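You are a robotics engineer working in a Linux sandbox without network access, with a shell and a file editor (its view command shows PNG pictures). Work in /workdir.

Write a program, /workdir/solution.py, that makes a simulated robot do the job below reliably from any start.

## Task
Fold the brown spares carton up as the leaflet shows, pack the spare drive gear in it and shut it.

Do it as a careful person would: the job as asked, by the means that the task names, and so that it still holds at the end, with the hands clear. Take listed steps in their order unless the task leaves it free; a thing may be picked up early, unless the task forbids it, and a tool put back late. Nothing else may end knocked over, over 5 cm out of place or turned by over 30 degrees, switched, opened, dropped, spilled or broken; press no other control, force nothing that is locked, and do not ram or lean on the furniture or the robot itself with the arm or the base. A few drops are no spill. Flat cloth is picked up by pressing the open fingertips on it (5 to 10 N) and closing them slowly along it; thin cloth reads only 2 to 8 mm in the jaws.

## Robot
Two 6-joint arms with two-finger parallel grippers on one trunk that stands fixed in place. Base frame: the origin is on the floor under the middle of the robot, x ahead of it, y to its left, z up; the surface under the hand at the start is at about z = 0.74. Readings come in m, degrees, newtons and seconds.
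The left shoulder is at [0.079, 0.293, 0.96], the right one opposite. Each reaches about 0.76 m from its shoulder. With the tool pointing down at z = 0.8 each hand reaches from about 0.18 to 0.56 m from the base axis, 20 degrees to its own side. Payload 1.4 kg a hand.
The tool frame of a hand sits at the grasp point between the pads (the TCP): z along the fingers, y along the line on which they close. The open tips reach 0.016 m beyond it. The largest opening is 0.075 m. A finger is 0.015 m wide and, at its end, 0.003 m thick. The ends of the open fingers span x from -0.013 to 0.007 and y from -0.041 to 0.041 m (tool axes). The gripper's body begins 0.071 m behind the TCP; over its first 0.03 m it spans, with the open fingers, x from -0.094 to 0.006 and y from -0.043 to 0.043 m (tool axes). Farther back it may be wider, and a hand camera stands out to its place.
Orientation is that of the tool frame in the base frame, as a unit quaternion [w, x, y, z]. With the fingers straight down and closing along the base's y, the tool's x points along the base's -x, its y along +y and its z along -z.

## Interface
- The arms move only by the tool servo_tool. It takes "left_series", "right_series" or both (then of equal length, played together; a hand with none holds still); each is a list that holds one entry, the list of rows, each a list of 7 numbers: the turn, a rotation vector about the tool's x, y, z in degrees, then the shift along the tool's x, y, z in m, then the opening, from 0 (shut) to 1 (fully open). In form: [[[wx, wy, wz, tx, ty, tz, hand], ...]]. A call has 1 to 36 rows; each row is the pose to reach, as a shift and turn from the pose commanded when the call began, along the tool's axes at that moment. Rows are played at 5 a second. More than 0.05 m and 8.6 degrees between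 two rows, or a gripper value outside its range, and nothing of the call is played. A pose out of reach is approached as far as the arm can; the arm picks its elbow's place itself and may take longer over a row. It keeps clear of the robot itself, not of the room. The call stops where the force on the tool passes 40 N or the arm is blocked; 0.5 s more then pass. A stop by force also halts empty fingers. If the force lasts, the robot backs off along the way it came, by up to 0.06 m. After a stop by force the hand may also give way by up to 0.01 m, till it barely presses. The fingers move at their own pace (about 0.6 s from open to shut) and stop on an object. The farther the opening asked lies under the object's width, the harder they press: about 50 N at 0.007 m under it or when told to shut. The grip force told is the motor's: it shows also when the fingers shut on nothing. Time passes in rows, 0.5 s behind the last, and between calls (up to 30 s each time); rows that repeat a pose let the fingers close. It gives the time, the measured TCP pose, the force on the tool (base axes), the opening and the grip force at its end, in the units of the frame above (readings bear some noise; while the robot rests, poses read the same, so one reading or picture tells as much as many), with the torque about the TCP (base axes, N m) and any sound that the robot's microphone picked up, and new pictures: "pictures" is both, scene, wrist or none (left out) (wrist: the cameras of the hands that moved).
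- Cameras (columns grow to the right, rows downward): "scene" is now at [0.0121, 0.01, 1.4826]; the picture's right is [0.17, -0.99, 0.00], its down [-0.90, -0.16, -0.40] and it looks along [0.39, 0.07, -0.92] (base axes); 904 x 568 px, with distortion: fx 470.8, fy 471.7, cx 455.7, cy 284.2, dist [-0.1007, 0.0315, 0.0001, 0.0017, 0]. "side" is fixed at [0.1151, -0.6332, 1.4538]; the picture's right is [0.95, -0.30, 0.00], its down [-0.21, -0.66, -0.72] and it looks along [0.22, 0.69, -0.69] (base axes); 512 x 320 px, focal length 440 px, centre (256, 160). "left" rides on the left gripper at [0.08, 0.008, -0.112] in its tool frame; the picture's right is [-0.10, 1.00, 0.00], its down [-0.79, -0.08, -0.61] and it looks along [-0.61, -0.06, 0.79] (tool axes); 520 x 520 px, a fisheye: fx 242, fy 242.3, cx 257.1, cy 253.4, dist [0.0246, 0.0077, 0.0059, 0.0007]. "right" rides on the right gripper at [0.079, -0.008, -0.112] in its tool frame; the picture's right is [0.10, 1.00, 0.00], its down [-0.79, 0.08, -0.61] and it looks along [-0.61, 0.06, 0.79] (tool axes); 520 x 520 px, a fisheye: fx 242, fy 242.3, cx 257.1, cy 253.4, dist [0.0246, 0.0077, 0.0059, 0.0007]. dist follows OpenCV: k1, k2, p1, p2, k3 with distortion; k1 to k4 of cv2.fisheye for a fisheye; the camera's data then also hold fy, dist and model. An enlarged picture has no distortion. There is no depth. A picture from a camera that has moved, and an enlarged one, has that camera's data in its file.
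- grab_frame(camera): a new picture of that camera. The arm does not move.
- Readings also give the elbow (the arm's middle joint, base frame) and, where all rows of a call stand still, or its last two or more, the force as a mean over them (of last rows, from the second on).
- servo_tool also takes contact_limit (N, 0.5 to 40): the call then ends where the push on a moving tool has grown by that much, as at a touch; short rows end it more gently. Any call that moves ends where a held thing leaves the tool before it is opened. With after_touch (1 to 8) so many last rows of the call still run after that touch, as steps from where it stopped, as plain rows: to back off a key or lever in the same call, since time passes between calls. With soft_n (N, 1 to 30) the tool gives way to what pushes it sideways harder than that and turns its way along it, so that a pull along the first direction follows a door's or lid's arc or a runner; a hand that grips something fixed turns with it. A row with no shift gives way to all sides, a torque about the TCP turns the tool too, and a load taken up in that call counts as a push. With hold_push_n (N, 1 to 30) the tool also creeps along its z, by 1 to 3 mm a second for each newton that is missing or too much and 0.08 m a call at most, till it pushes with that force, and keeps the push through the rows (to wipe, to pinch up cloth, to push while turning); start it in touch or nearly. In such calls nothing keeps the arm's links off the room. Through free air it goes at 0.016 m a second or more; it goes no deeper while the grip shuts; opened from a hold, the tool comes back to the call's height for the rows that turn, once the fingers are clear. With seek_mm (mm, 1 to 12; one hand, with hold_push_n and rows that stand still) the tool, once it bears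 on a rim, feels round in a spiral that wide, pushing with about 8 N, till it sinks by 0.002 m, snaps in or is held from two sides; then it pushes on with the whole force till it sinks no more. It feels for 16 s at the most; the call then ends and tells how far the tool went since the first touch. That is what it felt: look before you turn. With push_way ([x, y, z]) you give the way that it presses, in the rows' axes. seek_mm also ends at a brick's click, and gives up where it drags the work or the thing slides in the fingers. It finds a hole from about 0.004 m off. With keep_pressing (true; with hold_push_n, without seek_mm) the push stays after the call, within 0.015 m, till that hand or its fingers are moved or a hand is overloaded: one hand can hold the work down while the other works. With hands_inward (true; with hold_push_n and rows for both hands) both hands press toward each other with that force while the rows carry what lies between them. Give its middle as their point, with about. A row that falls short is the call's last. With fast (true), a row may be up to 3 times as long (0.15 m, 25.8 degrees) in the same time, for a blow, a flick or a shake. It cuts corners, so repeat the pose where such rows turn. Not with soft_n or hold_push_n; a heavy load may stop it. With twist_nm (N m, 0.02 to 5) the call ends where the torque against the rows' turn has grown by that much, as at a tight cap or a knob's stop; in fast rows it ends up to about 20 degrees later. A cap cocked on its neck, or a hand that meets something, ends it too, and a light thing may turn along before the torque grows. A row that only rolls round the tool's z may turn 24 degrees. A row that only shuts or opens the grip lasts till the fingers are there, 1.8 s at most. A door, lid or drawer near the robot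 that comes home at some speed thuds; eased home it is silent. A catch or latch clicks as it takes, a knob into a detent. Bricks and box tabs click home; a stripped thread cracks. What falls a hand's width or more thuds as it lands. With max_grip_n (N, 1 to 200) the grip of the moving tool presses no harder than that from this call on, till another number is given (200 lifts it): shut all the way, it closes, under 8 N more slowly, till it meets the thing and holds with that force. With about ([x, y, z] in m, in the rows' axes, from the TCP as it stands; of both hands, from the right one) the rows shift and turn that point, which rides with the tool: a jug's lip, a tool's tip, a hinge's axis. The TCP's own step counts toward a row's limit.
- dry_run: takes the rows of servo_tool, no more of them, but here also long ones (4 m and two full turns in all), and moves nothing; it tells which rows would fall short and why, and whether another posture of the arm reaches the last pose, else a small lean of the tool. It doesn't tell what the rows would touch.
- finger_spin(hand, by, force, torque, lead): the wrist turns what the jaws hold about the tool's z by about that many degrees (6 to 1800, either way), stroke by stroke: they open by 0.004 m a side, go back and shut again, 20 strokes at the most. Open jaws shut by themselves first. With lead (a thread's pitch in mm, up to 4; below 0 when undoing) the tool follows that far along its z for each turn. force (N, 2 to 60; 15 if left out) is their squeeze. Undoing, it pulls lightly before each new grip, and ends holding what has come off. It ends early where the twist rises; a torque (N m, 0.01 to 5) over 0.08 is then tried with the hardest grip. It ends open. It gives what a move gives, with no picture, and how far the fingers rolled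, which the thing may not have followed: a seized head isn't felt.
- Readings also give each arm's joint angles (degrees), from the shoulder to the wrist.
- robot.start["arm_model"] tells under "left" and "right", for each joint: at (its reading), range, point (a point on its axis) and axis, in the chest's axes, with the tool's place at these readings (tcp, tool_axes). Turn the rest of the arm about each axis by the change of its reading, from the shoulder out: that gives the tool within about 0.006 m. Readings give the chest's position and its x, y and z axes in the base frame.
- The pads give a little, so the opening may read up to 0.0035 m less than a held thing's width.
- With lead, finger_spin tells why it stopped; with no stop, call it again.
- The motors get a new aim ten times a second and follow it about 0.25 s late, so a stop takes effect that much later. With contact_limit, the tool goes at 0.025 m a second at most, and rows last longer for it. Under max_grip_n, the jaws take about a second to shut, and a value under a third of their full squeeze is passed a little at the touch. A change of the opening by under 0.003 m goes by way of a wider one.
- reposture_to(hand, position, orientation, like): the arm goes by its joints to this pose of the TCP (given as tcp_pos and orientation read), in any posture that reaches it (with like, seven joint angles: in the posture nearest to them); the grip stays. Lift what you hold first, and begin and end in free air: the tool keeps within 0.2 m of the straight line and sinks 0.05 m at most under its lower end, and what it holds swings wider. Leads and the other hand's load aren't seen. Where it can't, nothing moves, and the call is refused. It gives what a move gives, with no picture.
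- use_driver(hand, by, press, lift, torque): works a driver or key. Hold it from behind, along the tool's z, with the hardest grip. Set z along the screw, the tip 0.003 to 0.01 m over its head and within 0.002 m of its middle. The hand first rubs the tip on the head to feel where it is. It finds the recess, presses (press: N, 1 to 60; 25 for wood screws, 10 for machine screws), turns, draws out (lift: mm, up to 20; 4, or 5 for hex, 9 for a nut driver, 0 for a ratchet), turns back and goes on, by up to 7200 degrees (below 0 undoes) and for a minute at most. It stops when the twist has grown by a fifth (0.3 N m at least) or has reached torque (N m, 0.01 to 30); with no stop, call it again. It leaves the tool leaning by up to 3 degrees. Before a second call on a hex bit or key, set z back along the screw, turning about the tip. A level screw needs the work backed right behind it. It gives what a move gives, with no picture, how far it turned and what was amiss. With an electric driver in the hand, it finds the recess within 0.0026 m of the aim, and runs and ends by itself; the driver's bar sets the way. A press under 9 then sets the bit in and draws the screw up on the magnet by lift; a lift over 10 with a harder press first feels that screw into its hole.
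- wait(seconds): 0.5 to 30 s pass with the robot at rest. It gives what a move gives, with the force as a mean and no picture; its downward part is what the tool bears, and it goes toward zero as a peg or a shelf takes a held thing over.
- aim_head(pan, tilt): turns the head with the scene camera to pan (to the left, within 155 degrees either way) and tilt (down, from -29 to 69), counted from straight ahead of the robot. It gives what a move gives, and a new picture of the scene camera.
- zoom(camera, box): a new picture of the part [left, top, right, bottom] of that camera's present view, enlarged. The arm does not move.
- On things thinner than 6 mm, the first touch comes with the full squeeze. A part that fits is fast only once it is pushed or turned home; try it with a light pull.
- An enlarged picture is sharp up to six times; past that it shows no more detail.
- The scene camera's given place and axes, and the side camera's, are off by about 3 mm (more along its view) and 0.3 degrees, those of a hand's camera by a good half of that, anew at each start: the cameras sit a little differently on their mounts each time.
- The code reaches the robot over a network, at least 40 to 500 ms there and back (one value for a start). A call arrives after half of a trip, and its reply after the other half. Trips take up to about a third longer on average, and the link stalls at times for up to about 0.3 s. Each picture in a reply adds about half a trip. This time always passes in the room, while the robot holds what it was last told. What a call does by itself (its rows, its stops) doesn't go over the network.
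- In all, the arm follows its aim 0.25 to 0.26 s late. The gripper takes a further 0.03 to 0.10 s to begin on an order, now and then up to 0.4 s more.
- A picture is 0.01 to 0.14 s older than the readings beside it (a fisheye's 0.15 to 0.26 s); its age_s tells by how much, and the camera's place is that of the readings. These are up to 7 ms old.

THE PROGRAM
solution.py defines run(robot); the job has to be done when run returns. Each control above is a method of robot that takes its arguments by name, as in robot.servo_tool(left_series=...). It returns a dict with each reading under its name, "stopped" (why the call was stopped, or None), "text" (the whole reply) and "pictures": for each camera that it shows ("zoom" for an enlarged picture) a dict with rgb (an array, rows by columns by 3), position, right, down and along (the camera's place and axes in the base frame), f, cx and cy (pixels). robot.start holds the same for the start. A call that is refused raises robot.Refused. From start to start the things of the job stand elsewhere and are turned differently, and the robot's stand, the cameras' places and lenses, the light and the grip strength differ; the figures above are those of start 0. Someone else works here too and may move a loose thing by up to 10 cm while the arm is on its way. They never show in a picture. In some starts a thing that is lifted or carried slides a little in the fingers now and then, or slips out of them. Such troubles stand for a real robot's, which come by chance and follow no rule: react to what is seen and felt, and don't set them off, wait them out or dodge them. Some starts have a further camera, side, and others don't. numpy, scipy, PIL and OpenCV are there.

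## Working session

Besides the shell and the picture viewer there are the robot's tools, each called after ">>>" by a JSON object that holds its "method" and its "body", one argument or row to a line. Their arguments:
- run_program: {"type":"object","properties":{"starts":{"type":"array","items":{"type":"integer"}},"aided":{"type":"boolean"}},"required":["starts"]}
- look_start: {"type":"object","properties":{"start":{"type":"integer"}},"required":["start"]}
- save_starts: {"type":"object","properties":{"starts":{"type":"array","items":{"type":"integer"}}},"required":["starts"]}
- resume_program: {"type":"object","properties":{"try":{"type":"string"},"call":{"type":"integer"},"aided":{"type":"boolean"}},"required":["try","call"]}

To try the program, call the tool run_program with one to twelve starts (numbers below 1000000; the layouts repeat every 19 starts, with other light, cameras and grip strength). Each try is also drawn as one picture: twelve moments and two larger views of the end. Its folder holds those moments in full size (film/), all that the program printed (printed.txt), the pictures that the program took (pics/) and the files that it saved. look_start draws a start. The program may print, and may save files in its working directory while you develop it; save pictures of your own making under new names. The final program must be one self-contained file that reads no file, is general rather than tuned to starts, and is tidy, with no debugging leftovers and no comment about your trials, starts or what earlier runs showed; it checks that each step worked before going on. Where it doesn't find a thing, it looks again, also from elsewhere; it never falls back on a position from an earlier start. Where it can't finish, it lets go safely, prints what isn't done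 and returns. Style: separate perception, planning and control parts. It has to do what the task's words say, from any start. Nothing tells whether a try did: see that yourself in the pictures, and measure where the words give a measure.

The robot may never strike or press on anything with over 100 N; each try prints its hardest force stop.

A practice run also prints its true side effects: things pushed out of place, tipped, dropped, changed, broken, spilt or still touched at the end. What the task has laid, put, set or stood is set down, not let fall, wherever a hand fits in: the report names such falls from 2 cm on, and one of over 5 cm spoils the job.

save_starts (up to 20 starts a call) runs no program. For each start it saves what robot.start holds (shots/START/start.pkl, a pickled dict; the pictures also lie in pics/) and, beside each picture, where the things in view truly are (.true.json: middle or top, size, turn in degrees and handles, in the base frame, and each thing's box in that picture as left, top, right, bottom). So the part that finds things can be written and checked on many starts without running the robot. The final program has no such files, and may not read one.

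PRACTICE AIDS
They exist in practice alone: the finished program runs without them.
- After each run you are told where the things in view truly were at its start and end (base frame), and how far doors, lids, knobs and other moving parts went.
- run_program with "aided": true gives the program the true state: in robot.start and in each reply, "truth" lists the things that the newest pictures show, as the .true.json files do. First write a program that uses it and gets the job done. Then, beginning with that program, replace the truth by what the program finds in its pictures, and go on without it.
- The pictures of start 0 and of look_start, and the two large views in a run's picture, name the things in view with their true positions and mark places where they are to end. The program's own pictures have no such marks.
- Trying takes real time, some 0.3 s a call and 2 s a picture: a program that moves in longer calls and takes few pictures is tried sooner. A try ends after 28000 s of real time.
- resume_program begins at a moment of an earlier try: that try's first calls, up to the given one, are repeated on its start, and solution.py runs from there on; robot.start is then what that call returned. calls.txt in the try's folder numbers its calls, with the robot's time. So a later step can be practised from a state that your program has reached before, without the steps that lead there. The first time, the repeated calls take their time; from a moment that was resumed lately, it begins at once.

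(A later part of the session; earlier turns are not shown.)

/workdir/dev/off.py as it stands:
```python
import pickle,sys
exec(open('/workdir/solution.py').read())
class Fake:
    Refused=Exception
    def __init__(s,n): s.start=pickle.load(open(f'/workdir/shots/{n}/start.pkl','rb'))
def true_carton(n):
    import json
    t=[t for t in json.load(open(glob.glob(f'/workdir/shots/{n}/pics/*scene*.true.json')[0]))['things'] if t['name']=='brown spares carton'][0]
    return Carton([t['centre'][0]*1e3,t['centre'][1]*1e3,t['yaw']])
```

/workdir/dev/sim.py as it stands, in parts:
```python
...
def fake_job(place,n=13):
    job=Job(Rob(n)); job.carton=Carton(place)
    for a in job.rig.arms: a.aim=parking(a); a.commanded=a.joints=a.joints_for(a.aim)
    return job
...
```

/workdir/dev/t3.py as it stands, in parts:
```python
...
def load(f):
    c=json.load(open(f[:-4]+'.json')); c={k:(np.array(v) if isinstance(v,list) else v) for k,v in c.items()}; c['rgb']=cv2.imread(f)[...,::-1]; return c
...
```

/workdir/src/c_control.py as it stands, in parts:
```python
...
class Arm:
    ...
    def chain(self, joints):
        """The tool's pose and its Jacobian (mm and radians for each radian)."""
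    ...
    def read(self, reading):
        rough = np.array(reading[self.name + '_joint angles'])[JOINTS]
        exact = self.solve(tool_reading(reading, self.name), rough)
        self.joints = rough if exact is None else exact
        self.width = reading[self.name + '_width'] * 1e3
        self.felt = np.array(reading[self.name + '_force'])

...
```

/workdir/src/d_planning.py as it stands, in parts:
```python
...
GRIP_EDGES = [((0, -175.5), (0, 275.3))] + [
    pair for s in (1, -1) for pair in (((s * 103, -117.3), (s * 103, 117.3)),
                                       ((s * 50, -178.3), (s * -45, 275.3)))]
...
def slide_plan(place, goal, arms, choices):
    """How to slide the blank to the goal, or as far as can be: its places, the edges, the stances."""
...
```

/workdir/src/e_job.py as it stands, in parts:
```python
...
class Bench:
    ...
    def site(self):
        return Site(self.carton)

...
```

```bash
cd /workdir && cut -c1-170 runs/049_start4/trace.txt | sed -n '9,40p'; sed -n '1,45p' runs/049_start16/trace.txt | grep -E "seen|TROUB|CHECK" | cut -c1-150
```

```text
[19] set gear [486. 316. 759.] t0 |
[21] seen [286.2 -90.8 165.3] 0.65  |
[26] moved? [ 0.8 -0.5 -0. ] |
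[28] touch left 2.8 10.0 |
[29] touch right -2.0 5.6 | @=(288, -92, 742, 165, 0)
[35] seen [ 282.8 -102.4  165.3] 0.65  | @=(285, -104, 741, 165, 0)
[39] moved? [ 0.7 -0.8  0. ] |
[41] touch left -0.3 4.3 | @=(285, -104, 742, 165, 0)
[41] touch right 0.8 7.2 |
[47] seen [ 276.3 -110.6  167.3] 0.64  | @=(279, -112, 742, 167, 0)
[51] moved? [ 0.7 -0.5  0. ] |
[53] touch left 0.3 6.5 | @=(279, -112, 741, 167, 0)
[54] touch right -0.8 5.3 | @=(278, -112, 742, 167, 0)
[60] seen [ 273.1 -121.4  167.2] 0.63  | @=(275, -123, 741, 167, 0)
[64] moved? [ 0.6 -0.8  0. ] |
[66] touch left -0.6 4.2 | @=(275, -123, 742, 167, 0)
[66] touch right 1.1 7.6 |
[72] seen [ 271.  -132.5  168.4] 0.63  | @=(273, -134, 741, 169, 0)
[76] moved? [ 0.7 -0.6 -0. ] |
[78] touch left 0.5 3.3 | @=(273, -134, 742, 169, 0)
[78] touch right -0.5 3.3 |
[84] seen [ 268.6 -144.7  168.7] 0.63  | @=(271, -146, 742, 169, 0)
[88] moved? [ 0.5 -0.7  0. ] |
[90] touch left 1.9 7.7 |
[90] touch right 0.3 3.7 |
[96] seen [ 265.7 -155.5  170.1] 0.63  | @=(268, -157, 742, 170, 0)
[100] moved? [ 0.6 -0.5  0. ] |
[102] touch right -0.4 3.1 |
[103] touch left -1.6 7.6 |
[109] seen [ 263.5 -166.7  170.1] 0.62  | @=(266, -168, 741, 170, 0)
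[109] FAILED Trouble('the carton does not slide into place') ['run:1968', 'arrange:1567', 'bring_to:1563', 'require:34'] | @=(266, -168, 741, 170, 0)
[10] seen [ 399.7 -246.    28.1] 0.99  |
[11] CHECKPOINT after finding the blank call 11 t 22.4 | @=(395, -248, 741, 28, 0)
[21] seen [ 399.7 -246.    28.1] 0.99  |
[34] seen [ 390.2 -228.5   27.7] 1.0  | @=(385, -230, 742, 28, 0)
[47] seen [ 382.2 -213.9   27.4] 0.99  | @=(377, -216, 741, 28, 0)
[60] seen [ 376.1 -203.    27.4] 0.98  | @=(371, -205, 742, 28, 0)
[73] seen [ 370.1 -193.3   27.2] 0.96  | @=(365, -195, 742, 27, 0)
[86] seen [ 363.6 -181.7   27. ] 0.92  | @=(358, -183, 742, 27, 0)
[96] seen [296.   -5.5   3.2] 0.73  | FL=1 @=(291, -4, 742, 3, 0)
[107] seen [301.9  -7.3   2.3] 0.73  |
[108] CHECKPOINT after laying the blank ready call 108 t 184.7 | FL=1 @=(291, -4, 742, 3, 0)
[117] seen [295.8  -6.8   1.8] 0.71 RS~11 | RS=12 @=(286, -4, 742, 3, 0)
```

```bash
cd /workdir && cat > dev/t29.py <<'E'
exec(open('/workdir/dev/sim.py').read())
for n,place in ((4,(286,-91,165.3)),(4,(268,-145,168.7)),(16,(399.7,-246,28.1)),(16,(370,-193,27.2)),(16,(363.6,-181.7,27)),(3,(375,-249,142)),(15,(251,-80,161)),(0,(260,-2,208)),(18,(304,-43,147)),(11,(333,-169,186))):
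    job=fake_job(place); arms={-1:job.front,1:job.back}
    pl,ed,st=slide_plan(job.carton.place,np.array([300,0,90+90*job.site.near]),arms,GRIP_EDGES)
    print(n,place,len(pl),pl[-1],ed,{e:(s[0],s[-1]) for e,s in st.items()})
E
python dev/t29.py; for s in 3 15 0 18 11; do sed -n '1,/after laying/p' runs/049_start$s/trace.txt | grep -E "seen" | cut -c1-45 | tr '\n' ' '; echo; done; ls runs/049_start4/film
```

```text
4 (286, -91, 165.3) 5 [300.   0. 180.] ((0, -175.5), (0, 275.3)) {-1: (array([ 0.,  0., 10.]), array([ 0.,  0., 10.])), 1: (array([  0., -22.,  10.]), array([ 0.,  0., 10.]))}
4 (268, -145, 168.7) 6 [300.   0. 180.] ((50, -178.3), (-45, 275.3)) {-1: (array([  0., -12.,  10.]), array([  0., -12.,  10.])), 1: (array([  0., -12.,  10.]), array([ 0.,  0., 10.]))}
16 (399.7, -246, 28.1) 10 [300.   0.   0.] ((0, -175.5), (0, 275.3)) {-1: (array([ 0.,  0., 10.]), array([ 0.,  0., 10.])), 1: (array([ 0.,  0., 10.]), array([ 0.,  0., 10.]))}
16 (370, -193, 27.2) 8 [300.   0.   0.] ((0, -175.5), (0, 275.3)) {-1: (array([ 0.,  0., 10.]), array([ 0.,  0., 10.])), 1: (array([  0., -12.,  10.]), array([ 0.,  0., 10.]))}
16 (363.6, -181.7, 27) 8 [300.   0.   0.] ((0, -175.5), (0, 275.3)) {-1: (array([ 0.,  0., 10.]), array([ 0.,  0., 10.])), 1: (array([  0., -12.,  10.]), array([ 0.,  0., 10.]))}
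3 (375, -249, 142) 11 [300.   0. 180.] ((50, -178.3), (-45, 275.3)) {-1: (array([ 0., 20., 20.]), array([  0., -12.,  10.])), 1: (array([  0., -12.,  10.]), array([ 0.,  0., 10.]))}
15 (251, -80, 161) 5 [300.   0. 180.] ((-103, -117.3), (-103, 117.3)) {-1: (array([ 0.,  0., 10.]), array([ 0.,  0., 10.])), 1: (array([ 0.,  0., 10.]), array([ 0.,  0., 10.]))}
0 (260, -2, 208) 5 [300.   0. 180.] ((-103, -117.3), (-103, 117.3)) {-1: (array([ 0.,  0., 10.]), array([ 0.,  0., 10.])), 1: (array([ 0.,  0., 10.]), array([ 0.,  0., 10.]))}
18 (304, -43, 147) 5 [300.   0. 180.] ((-103, -117.3), (-103, 117.3)) {-1: (array([ 0., 10., 15.]), array([ 0.,  0., 10.])), 1: (array([ 0.,  0., 10.]), array([ 0.,  0., 10.]))}
11 (333, -169, 186) 6 [300.   0. 180.] ((0, -175.5), (0, 275.3)) {-1: (array([ 0.,  0., 10.]), array([ 0.,  0., 10.])), 1: (array([ 0.,  0., 10.]), array([ 0.,  0., 10.]))}
[10] seen [ 374.1 -250.4  142.1] 0.98  | [21] seen [ 374.1 -250.4  142.1] 0.99  | [35] seen [ 380.7 -259.4  148.3] 1.0  | @=(38 [46] seen [311.6 -10.1 177.4] 0.81  | @=(314, [57] seen [299.3  -4.6 180.2] 0.78  | FW=1 @= [68] seen [300.4  -4.4 180. ] 0.78  | 
[10] seen [249.  -74.4 161.1] 0.59  | [24] seen [277.7 -34.4 168.5] 0.64  | @=(280, [35] seen [288.7 -13.  175.4] 0.71  | LBE=1 R [46] seen [294.1 -14.8 177.6] 0.74  | @=(296, [57] seen [297.  -13.8 178.8] 0.75  | 
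[9] seen [262.1  -2.2 208. ] 0.74  | [23] seen [264.1  -2.3 205.1] 0.74  | LBE=1 @ [35] seen [273.   -1.7 197.6] 0.73  | LFE=1 L [46] seen [289.4   5.8 184.4] 0.76  | WT=1 IW [57] seen [298.2   1.9 180.6] 0.76  | LBE=1 R [68] seen [298.7  -2.1 179.7] 0.77  | 
[10] seen [301.2 -43.1 147.8] 0.61  | [22] seen [300.9  -5.1 169.5] 0.6  | @=(306,  [34] seen [300.9  -2.5 180.2] 0.63  | LBE=1 R [45] seen [300.8  -2.5 180.2] 0.63  | 
[10] seen [ 335.  -168.1  185.5] 0.93  | [21] seen [ 335.  -168.   185.5] 0.93  | [35] seen [313.9 -69.2 183. ] 0.85  | LBE=1 R [46] seen [297.8  -0.7 180.2] 0.77  | FW=1 @= [57] seen [298.7  -2.1 179.7] 0.77  | 
00_0s.png
01_19s.png
02_22s.png
03_41s.png
04_57s.png
05_67s.png
06_84s.png
07_94s.png
08_110s.png
09_126s.png
10_139s.png
11_157s.png
```

```bash
cd /workdir && for d in runs/0[0-4]*; do [ -f $d/solution.py ] && echo -n "$(basename $d):$(grep -c -i drag $d/solution.py)/$(grep -c edge_grip $d/solution.py) "; done; echo; for r in 026 027 028 029 030 031 032; do for d in runs/${r}_*; do echo == $d; grep -iE "drag|slid|slide" $d/printed.txt | head -5 | cut -c1-170; done; done 2>/dev/null | head -50
```

```text
002_start3:0/0 003_start9:0/0 004_start9:0/0 005_start13:0/0 006_start13:0/0 007_start13:0/0 008_start13:0/0 009_start13:0/0 010_start13:0/0 011_start13:0/0 012_start13:0/0 013_start13:0/0 014_start13:0/0 015_start13:0/0 016_start13:0/0 016_start17:0/0 016_start8:0/0 017_start13:0/0 017_start8:0/0 018_start13:0/0 019_start13:0/3 019_start8:0/3 020_start13:0/3 021_start13:0/3 022_start13:0/3 023_start13:0/3 024_start13:0/3 025_start13:0/3 026_start13:0/3 027_start13:0/3 028_start13:0/3 029_start13:0/3 029_start8:0/3 030_start13:0/3 031_start13:0/3 031_start8:0/3 032_start13:0/3 033_start13:0/3 034_start13:0/3 035_start13:0/3 036_start13:0/3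 037_start13:0/3 038_start13:0/3 039_start13:0/3 039_start8:0/3 040_start13:0/3 040_start8:0/3 041_start8:0/3 042_start8:0/3 043_start8:0/3 044_start8:0/3 045_start8:0/3 046_start8:0/3 048_start1:0/3 049_start0:0/3 049_start11:0/3 049_start13:0/3 049_start15:0/3 049_start16:0/3 049_start18:0/3 049_start3:0/3 049_start4:0/3 
== runs/026_start13
== runs/027_start13
== runs/028_start13
== runs/029_start13
[11 26s] slide {-1: array([-1.3, -3. , -0.5]), 1: array([ 1.8, -0.8, -0.3])} {-1: array([-0.3, -0.4, -2.6]), 1: array([ 0.4, -0.4, -4. ])} | [315. -29. 742.] -178.0 t0 
[12 28s] slide {-1: array([-0.3, -5.5, -0.9]), 1: array([ 5.6, -4.2,  0.6])} {-1: array([-0.3, -1.3, -4.7]), 1: array([ 1.5, -1.3, -4.4])} | [313. -10. 742.] -179.0 t0 
[13 29s] slide {-1: array([-0.9, -5.5, -0.5]), 1: array([ 4.6, -3.5,  0.8])} {-1: array([-0.5, -2.2, -5. ]), 1: array([ 2.4, -2.2, -3.4])} | [313.  -9. 742.] -179.0 t0 
[14 30s] slide {-1: array([-0.5, -0.3,  0.4]), 1: array([-4. ,  1.5, -0.4])} {-1: array([-0.6, -2.1, -4.5]), 1: array([ 1.6, -2.1, -5.4])} | [309.  -3. 742.] 180.0 t0 
[17 35s] slid [299.1  -2.4 179.5] | [309.  -4. 742.] 180.0 t0 
== runs/029_start8
[12 25s] slide {-1: array([ 1.2, -3.8, -1.5]), 1: array([13.9, -0.9, -0.4])} {-1: array([ 0.2, -0.5, -3.7]), 1: array([ 2.8, -0.5, -1.2])} | [354.  -5. 742.] -160.0 t0 
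[13 26s] slide {-1: array([ 0.4, -1.5, -0.3]), 1: array([18.6,  1.4,  0.4])} {-1: array([ 0.3, -0.5, -6.2]), 1: array([ 5.8, -0.5,  1.6])} | [341.   0. 741.] -165.0 t0 
[14 28s] FAILED Trouble('a move was cut short') ['run:1180', 'arrange:1027', 'bring_to:1020', 'slide:1000', 'follow:994', 'move:647', 'play:1166', 'play:639'] | [325.   1
== runs/030_start13
== runs/031_start13
[14 33s] slid [299.1  -1.4 180. ] | [310.  -3. 742.] -180.0 t0 FW=1 WT=1 IW=1
[55 138s] slid [346.6  -0.9 180.2] | [358.  -1. 742.] -180.0 t0 LFE=-1 LBE=-1 RBE=1 LS=73 FW=1 WT=1
== runs/031_start8
[16 34s] slid [298.    3.1 180.3] | [297.   3. 741.] -179.0 t0 LBE=1 RBE=1 FW=1 WT=1
== runs/032_start13
```

```bash
cd /workdir && for r in 003_start9 004_start9 005_start13 006_start13 007_start13 008_start13 009_start13 010_start13 018_start13 019_start13 019_start8; do echo "== $r $(grep -cE . runs/$r/printed.txt)"; grep -iE "slid|shift|move|pull|tow" runs/$r/printed.txt | head -6 | cut -c1-200; done; grep -n "def slide" -A28 runs/018_start13/solution.py | cut -c1-170
```

```text
== 003_start9 36
== 004_start9 45
== 005_start13 61
== 006_start13 56
== 007_start13 26
== 008_start13 25
== 009_start13 41
== 010_start13 5
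== 018_start13 28
== 019_start13 10
== 019_start8 10
760:def slide_plan(carton, goal, arms, force=6.0):
761-    """For each arm, the aims by which its fingertips slide the blank to the goal."""
762-    step = np.r_[goal[:2] - carton.place[:2], wrapped(goal[2] - carton.place[2])]
763-    poses = [Carton(carton.place + step * share).pose for share in np.linspace(0, 1, 5)]
764-    near = Site(carton).near
765-    options = {}
766-    for arm in arms:
767-        end = -arm.side * near
768-        spots = [(x, y, CARD) for x in (0, 45, -45)
769-                 for y in ((-150, -90, -30, 30) if end < 0 else (200, 145, 90, 30))]
770-        options[arm] = []
771-        for spot in spots:
772-            aims = [reachable_aim(arm, carried(pose, spot), 0, force=-Z * force) for pose in poses[::4]]
773-            if all(aims):
774-                options[arm].append((np.array(spot), sum(1 + aim.pose[2, 2] for aim in aims), aims))
775-    pairs = [(a, b) for a in options[arms[0]] for b in options[arms[1]] if abs(a[0][1] - b[0][1]) > 200]
776-    if not pairs:
777-        return None
778-    best = min(pairs, key=lambda pair: sum(
779-        400 * lean + .3 * abs(spot[0]) + .2 * abs(abs(spot[1] - 25) - 140) for spot, lean, _ in pair))
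780-    plan = {}
781-    for arm, (spot, _, (first, last)) in zip(arms, best):
782-        plan[arm] = []
783-        for share, pose in zip(np.linspace(0, 1, 5), poses):
784-            axes = nudged(first.pose, difference(last.pose, first.pose) * share)[:3, :3]
785-            tip = lowest_tip(pose_of(axes), 0)
786-            plan[arm].append(first._replace(pose=pose_of(axes, carried(pose, spot) - tip)))
787-    return plan
788-
--
868:    def slide(self, goal):
869-        rig = self.rig
870-        plan = slide_plan(self.carton, goal, rig.arms)
871-        rig.swing({arm: raised(aims[0], 50) for arm, aims in plan.items()})
872-        rig.move({arm: [raised(aims[0], 8), raised(aims[0], -2)._replace(force=aims[0].force, rows=3)] for arm, aims in plan.items()})
873-        for arm in plan: say(tipinfo(self.site, arm))
874-        sunk = {arm: arm.pose[2, 3] - aims[0].pose[2, 3] for arm, aims in plan.items()}
875-        rig.move({arm: [raised(aim, sunk[arm])._replace(force=aim.force) for aim in aims] for arm, aims in plan.items()}, stride=15, settle=2)
876-        for arm in plan: say(tipinfo(self.site, arm))
877-        rig.move({arm: [Aim(nudged(arm.pose, np.r_[Z * 3, 0, 0, 0]), 0), raised(arm.aim, 60)] for arm in plan})
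878-
879-    def arrange(self):
880-        goal = np.array([305, 0, 90 + 90 * self.site.near])
881-        self.slide(goal)
882-        self.park()
883-        self.find_blank()
884-        site = self.site
885-        postures = []
886-        for x, y, camera, lean in ((-30, 120, 145, (-10, 10)), (0, 130, 90, (0, 0)), (30, 110, 0, (5, 20)), (-60, 100, 90, (-12, 25)), (20, 120, -40, (-15, 15))):
887-            postures.append({self.back: site.aim((x, y + 30, 90), attitude(camera - 15, lean), OPEN),
888-                             self.front: site.aim((x, -y, 90), attitude(15 - camera, np.multiply(lean, (1, -1))), OPEN)})
889-        self.calibrate(postures)
890-
891-
892-# ---- development harness (not part of the final program)
893-import pickle, glob, os, time, traceback
894-np.set_printoptions(precision=1, suppress=True, linewidth=200)
895-SHORT={'left front ear':'LFE','right front ear':'RFE','left back ear':'LBE','right back ear':'RBE','left side':'LS','right side':'RS','front wall':'FW','wall top':'WT
896-KEY={'LFE':('front ear',-1),'RFE':('front ear',1),'LBE':('back ear',-1),'RBE':('back ear',1),'LS':('side',-1),'RS':('side',1),'FW':'front wall','WT':'wall top','IW':'
```

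```bash
cd /workdir && head -12 runs/018_start13/printed.txt | cut -c1-230; echo; cat runs/019_start8/printed.txt | cut -c1-230; python - <<'E'
exec(open('/workdir/dev/sim.py').read())
import pickle
L=pickle.load(open('runs/049_start4/log.pkl','rb'))
job=fake_job((286,-91,165.3)); A={a.name:a for a in job.rig.arms}
rows=[l for l in L]
for i in range(0,len(rows),2):
    if 11<=i//2<=24:
        print(i//2,*[f"{r[0][0]}{'*' if r[1] else ' '} at {A[r[0]].chain(r[3])[0][:3,3]} off {A[r[0]].chain(r[3])[0][:3,3]-A[r[0]].chain(r[2])[0][:3,3]} F {r[5]} |" for r in rows[i:i+2]])
E
```

```text
resumed /workdir/state/55.0_0.294_-0.186.pkl [ 0.   0.2  0.1  0.  -0.2  0.1 -0.1]
(0, 0, 8) right tip [-1.1 42.9  7.8] off [0.5 1.8 0. ] F [ 0.6 -0.2  1.9] w 0.0
(0, 0, 4) right tip [-1.  42.6  4.8] off [0.7 1.6 1. ] F [ 0.5 -1.3  1.7] w 0.0
(0, 0, 2) right tip [-0.8 42.5  4.3] off [0.8 1.5 2.6] F [1.4 0.7 3.4] w 0.0
(0, 0, 0) right tip [-0.5 42.3  3.3] off [1.1 1.3 3.5] F [2.1 1.3 9.8] w 0.0
(0, 0, -2) right tip [-0.6 42.9  2.7] off [1.  1.9 4.9] F [ 1.7  1.6 14.1] w 0.0
(0, 0, -4) right tip [ 0.1 42.5  2.1] off [1.6 1.5 6.3] F [ 2.2  2.5 19.3] w 0.0
(0, 0, -7) right tip [ 0.4 42.5  1.6] off [2.  1.5 8.8] F [ 0.4  2.4 23.9] w 0.0
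(10, 0, -7) right tip [ 1.9 42.1  1.6] off [-6.   1.1  8.8] F [-2.1  3.2 25.3] w 0.0
(20, 0, -7) right tip [ 3.9 42.6  0.9] off [-13.5   1.5   8.1] F [-3.4  4.3 25.4] w 0.0
(-10, 0, -7) right tip [-0.6 42.9  1.4] off [10.3  1.9  8.6] F [ 2.2  2.6 26.5] w 0.0
(-20, 0, -7) right tip [-2.  43.8  1.5] off [18.4  2.8  8.6] F [ 3.2  2.7 23.6] w 0.0

calibration [2.5 3.2 4.  2.5 4.2] [(array([-0.8,  0. ,  0.2,  0.2, -1. ,  4.8]), array([ 0.1,  0.2, -0. ]), array([  80.4,    8.6, -113.7])), (array([ 0.2,  0.9, -0.2,  0.9,  1.6, -1.5]), array([ 0.3,  0.2, -0. ]), array([  78.8, 
  cpu 1.0
[6 15s] CHECKPOINT after survey call 6 | [360.  -5. 741.] -156.0 t0 
   touch left -0.1 7.6
   touch right -5.3 6.7
[13 28s] left tip [  -1.2 -174.3   -0.4] off [3.2 3.1 0.4] F [ 1.9 -2.2  3.5] w 45.4 | [327.  -1. 742.] -171.0 t0 
[13 28s] right tip [-53.5 279.4   0.5] off [-53.4   1.8   1.5] F [-10.9   3.3  10.4] w 45.4 | [327.  -1. 742.] -171.0 t0 
calibration [0.9 1.2 1.9 1.2 1.1 0.9 2.1 0.4 2.1 1.3 1.3 2.1 1.6 0.8 1.6 2. ] [(array([ 0.3, -0.3,  0.5,  0.1, -1. ,  6.2]), array([ 0. , -0.7, -0.3]), array([  80.5,    8.6, -113.8])), (array([ 0.1,  0. ,  0.1,  2.5,  1.8, -1.9])
  cpu 2.0
[23 57s] CHECKPOINT after arrange call 23 | [325.   0. 742.] -172.0 t0 
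11 l* at [265.4 427.6 909.6] off [ 0.1  0.7 -0.5] F [3.1 1.5 0.6] | r  at [ 275.  -433.3  912. ] off [-0.7  0.4  0. ] F [ 0.7 -0.2  0.2] |
12 l* at [329.8  77.3 829.3] off [1.9 1.2 1.1] F [-5.3  2.9  0.6] | r* at [ 228.7 -347.3  827.5] off [ 0.5 -0.  -0.1] F [-1.5  1.8  0.7] |
13 l* at [329.1  77.  784.5] off [1.5 0.7 1.5] F [0.  0.1 2.5] | r* at [ 228.4 -347.3  783.3] off [-0.4  0.2  0.5] F [-0.8  0.2  2. ] |
14 l* at [328.6  77.4 765.4] off [1.2 1.  0.5] F [0.  0.3 0.8] | r* at [ 228.7 -347.3  765.8] off [-0.3  0.3  1. ] F [-0.7  0.5  1.9] |
15 l* at [327.9  77.2 760. ] off [0.5 0.8 4.6] F [ 2.6 -0.3 10.8] | r* at [ 229.  -347.8  756.5] off [-0.1 -0.2  1.1] F [-2.   1.1  1. ] |
16 l  at [327.8  77.2 759.9] off [0.4 0.8 4.5] F [ 1.3  0.4 11.6] | r* at [ 228.  -347.6  755.3] off [-1.2  0.   2.9] F [ 2.1 -0.4  7.5] |
17 l* at [298.9 146.4 771.9] off [-0.6 -0.1 -0.4] F [ 2.2 -0.7 -1.4] | r* at [ 308.1 -238.8  769.5] off [-1.2  0.2 -0.5] F [ 1.4 -1.1 -0.4] |
18 l* at [296.6 173.2 830.9] off [-0.3 -0.6 -0.8] F [-0.1  0.  -1.6] | r* at [ 307.8 -265.8  829. ] off [-0.7  0.9 -0.4] F [-0.4 -0.2 -1.9] |
19 l* at [264.1 427.7 911.2] off [-1.2  0.8 -1.6] F [-3.2 -2.5 -1.4] | r* at [ 276.4 -434.3  909.6] off [ 0.6 -0.6 -0.3] F [ 2.6 -1.5  0. ] |
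20 l* at [277.2  78.6 831.4] off [ 0.1 -0.5  0.2] F [-3.7  2.   0. ] | r* at [ 264.9 -370.7  828.5] off [-0.7 -0.5  0.9] F [-0.6 -0.4  0.9] |
21 l* at [276.5  78.7 786.5] off [-0.2 -0.7  0.4] F [-0.1 -0.3  1.6] | r* at [ 265.1 -371.3  783.2] off [-1.2 -0.9  0.5] F [0.2 0.1 1.5] |
22 l* at [276.6  79.3 768.7] off [-0.  -0.2  0.7] F [-1.4  0.   1.7] | r* at [ 266.3 -371.1  765.5] off [-0.2 -0.6  0.7] F [-1.   0.5  1.3] |
23 l* at [276.2  79.6 760.3] off [-0.3  0.   1.9] F [-1.4  0.1  6. ] | r* at [ 265.9 -370.6  758.1] off [-0.7 -0.   2.8] F [-0.5  0.5  8.5] |
24 l* at [248.9 148.9 773.3] off [-0.4  0.3 -0.5] F [ 0.2  0.  -0.8] | r* at [ 353.3 -238.6  772.3] off [-0.7 -0.1  0.9] F [-1.2 -0.1  0.4] |
```

```bash
cd /workdir; ls; wc -l src/*; cat build.sh; cat src/a_geometry.py
```

```text
build.sh
dev
geo.py
mont.py
ov.py
pics
prof.py
runs
shots
solution.py
src
src_046
start0
state
top.py
  183 src/a_geometry.py
  344 src/b_perception.py
  382 src/c_control.py
  447 src/d_planning.py
  535 src/e_job.py
   79 src/z_harness.py
    1 src/zz_exp.py
 1971 total
#!/bin/sh
cd /workdir; cat src/a_geometry.py src/b_perception.py src/c_control.py src/d_planning.py src/e_job.py src/z_harness.py src/zz_exp.py > solution.py; python -c "exec(open('solution.py').read())"
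"""Fold a mailer carton up from its flat blank, pack a gear in it and shut it.

Lengths are in mm, angles in degrees, forces in N; poses are 4 x 4 matrices.
The carton's own axes: origin under the middle of its floor, y towards the lid,
x across, z up.  The parts: geometry, perception, control, planning, the job.
"""
from collections import namedtuple
from contextlib import suppress

import cv2
import numpy as np
from scipy.optimize import least_squares
from scipy.spatial.transform import Rotation

# ================================================================== geometry

X, Y, Z = np.eye(3)
TABLE = 740.0
CARD = 3.0
OPEN = 75.0
GEAR_HEIGHT, GEAR_RADIUS, HUB = 38.0, 29.5, 28.0


class Trouble(Exception):
    """A step of the job could not be done."""


class Slipped(Trouble):
    """What the fingers held has left them."""


def require(condition, trouble):
    if not condition:
        raise Trouble(trouble)


def unit(vector):
    return vector / np.linalg.norm(vector, axis=-1, keepdims=True)


def cos_sin(angle):
    return np.cos(np.radians(angle)), np.sin(np.radians(angle))


def wrapped(angle):
    return (angle + 180) % 360 - 180


def rotation(vector):
    return cv2.Rodrigues(np.radians(np.asarray(vector, float)))[0]


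def rotation_vector(matrix):
    return Rotation.from_matrix(matrix).as_rotvec(degrees=True)


def pose_of(axes=np.eye(3), place=(0, 0, 0)):
    pose = np.eye(4)
    pose[:3, :3], pose[:3, 3] = axes, place
    return pose


def turn_about(point, vector, shift=0.0):
    axes = rotation(vector)
    return pose_of(axes, point - axes @ point + shift)


def carried(pose, points):
    return np.asarray(points, float) @ pose[:3, :3].T + pose[:3, 3]


def difference(pose, base):
    """The shift and turn, in base axes, that lead from base to pose."""
    return np.r_[pose[:3, 3] - base[:3, 3], rotation_vector(pose[:3, :3] @ base[:3, :3].T)]


def nudged(pose, step):
    return pose_of(rotation(step[3:]) @ pose[:3, :3], pose[:3, 3] + step[:3])


Panel = namedtuple('Panel', 'parent way crease outline')


def design_panels():
    """The blank: each panel's parent, the way it extends from it, its crease and outline."""
    def both_halves(half):
        return half + [(-x, y) for x, y in reversed(half)]

    panels = {
        'floor': (None, Y, 0, both_halves([(76.5, -61.5), (76.5, 61.5)])),
        'front wall': ('floor', -Y, 61.5, both_halves([(77.5, -116.6), (77.5, -61.5)])),
        'wall top': ('front wall', -Y, 116.6, both_halves([(73.5, -123.4), (73.5, -116.6)])),
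        'inner wall': ('wall top', -Y, 123.4, both_halves([(70.5, -175.5), (73.5, -123.4)])),
        'back wall': ('floor', Y, 61.5, both_halves([(76.5, 61.5), (76.5, 116.6)])),
        'lid': ('back wall', Y, 116.6, both_halves([(72.3, 116.6), (72.3, 229.6)])),
        'flap': ('lid', Y, 229.6, both_halves([(67.5, 229.6), (56.5, 275.3)])),
    }
    side = [(76.5, -58.2), (131.5, -58.2), (131.5, 58.2), (76.5, 58.2)]
    ear = [(79, 58.2), (130, 58.2), (130, 97.5), (120, 117.3), (79, 117.3)]
    wing = [(72, 122.5), (81, 124), (91, 130), (100, 140.5), (109, 154.5), (119, 173),
            (119, 203.5), (72, 222)]
    for s in (1, -1):
        panels['side', s] = ('floor', s * X, 76.5, np.multiply(side, (s, 1)))
        panels['front ear', s] = (('side', s), -Y, 58.2, np.multiply(ear, (s, -1)))
        panels['back ear', s] = (('side', s), Y, 58.2, np.multiply(ear, (s, 1)))
        panels['wing', s] = ('lid', s * X, 72.0, np.multiply(wing, (s, 1)))
    for name, (parent, way, crease, outline) in panels.items():
        outline = np.array(outline, float)
        if cv2.contourArea(outline.astype('f'), oriented=True) < 0:
            outline = outline[::-1]
        panels[name] = Panel(parent, way, crease, outline)
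    return panels


PANELS = design_panels()


def lineage(name):
    return [] if name == 'floor' else lineage(PANELS[name].parent) + [name]


def sides_of(outline):
    """Start, direction, length and outward normal of each side of an outline."""
    run = np.roll(outline, -1, 0) - outline
    way = unit(run)
    return outline, way, np.linalg.norm(run, axis=1), way[:, ::-1] * (1, -1)


def within(outline, points, margin=0.0):
    start, _, _, normal = sides_of(outline)
    return (points[..., :2] @ normal.T - (start * normal).sum(1)).max(-1) < margin


def cut_edge(name, spacing=4.0):
    """Points along the cut edges of a panel, with their outward normals."""
    points, normals = [], []
    for start, way, length, normal in zip(*sides_of(PANELS[name].outline)):
        count = max(1, round((length - 2) / spacing))
        points += [start + way * (1 + (length - 2) * (i + .5) / count) for i in range(count)]
        normals += [normal] * count
    points, normals = np.array(points), np.array(normals)
    keep = np.ones(len(points), bool)
    for other, panel in PANELS.items():
        if panel.parent == name or other == PANELS[name].parent:
            keep &= ~within(panel.outline, points, 1.5)
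    if name == 'inner wall':
        tab = (normals[:, 1] < -.9) & (np.abs(np.abs(points[:, 0]) - 41.5) < 16.5)
        points[tab, 1] -= 2.8
    return np.c_[points, 0 * keep][keep], np.c_[normals, 0 * keep][keep]


CUT_EDGES = {name: cut_edge(name) for name in PANELS}


class Carton:
    """Where the carton lies (x, y, yaw) and how far each crease is folded."""

    def __init__(self, place, folds=None):
        self.place = np.array(place, float)
        self.folds = dict(folds or dict.fromkeys(PANELS, 0.0))

    def copy(self):
        return Carton(self.place, self.folds)

    @property
    def pose(self):
        return pose_of(rotation(Z * self.place[2]), (*self.place[:2], TABLE))

    def panel_poses(self, base=None):
        """For each panel, the pose that takes its points from the flat blank to where they are."""
        poses = {None: self.pose if base is None else base}
        for name, panel in PANELS.items():
            point, axis = self.crease(name)
            poses[name] = poses[panel.parent] @ turn_about(point, axis * self.folds[name])
        del poses[None]
        return poses

    @staticmethod
    def crease(name):
        panel = PANELS[name]
        return panel.way * panel.crease + Z * CARD / 2, np.cross(panel.way, Z)
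```

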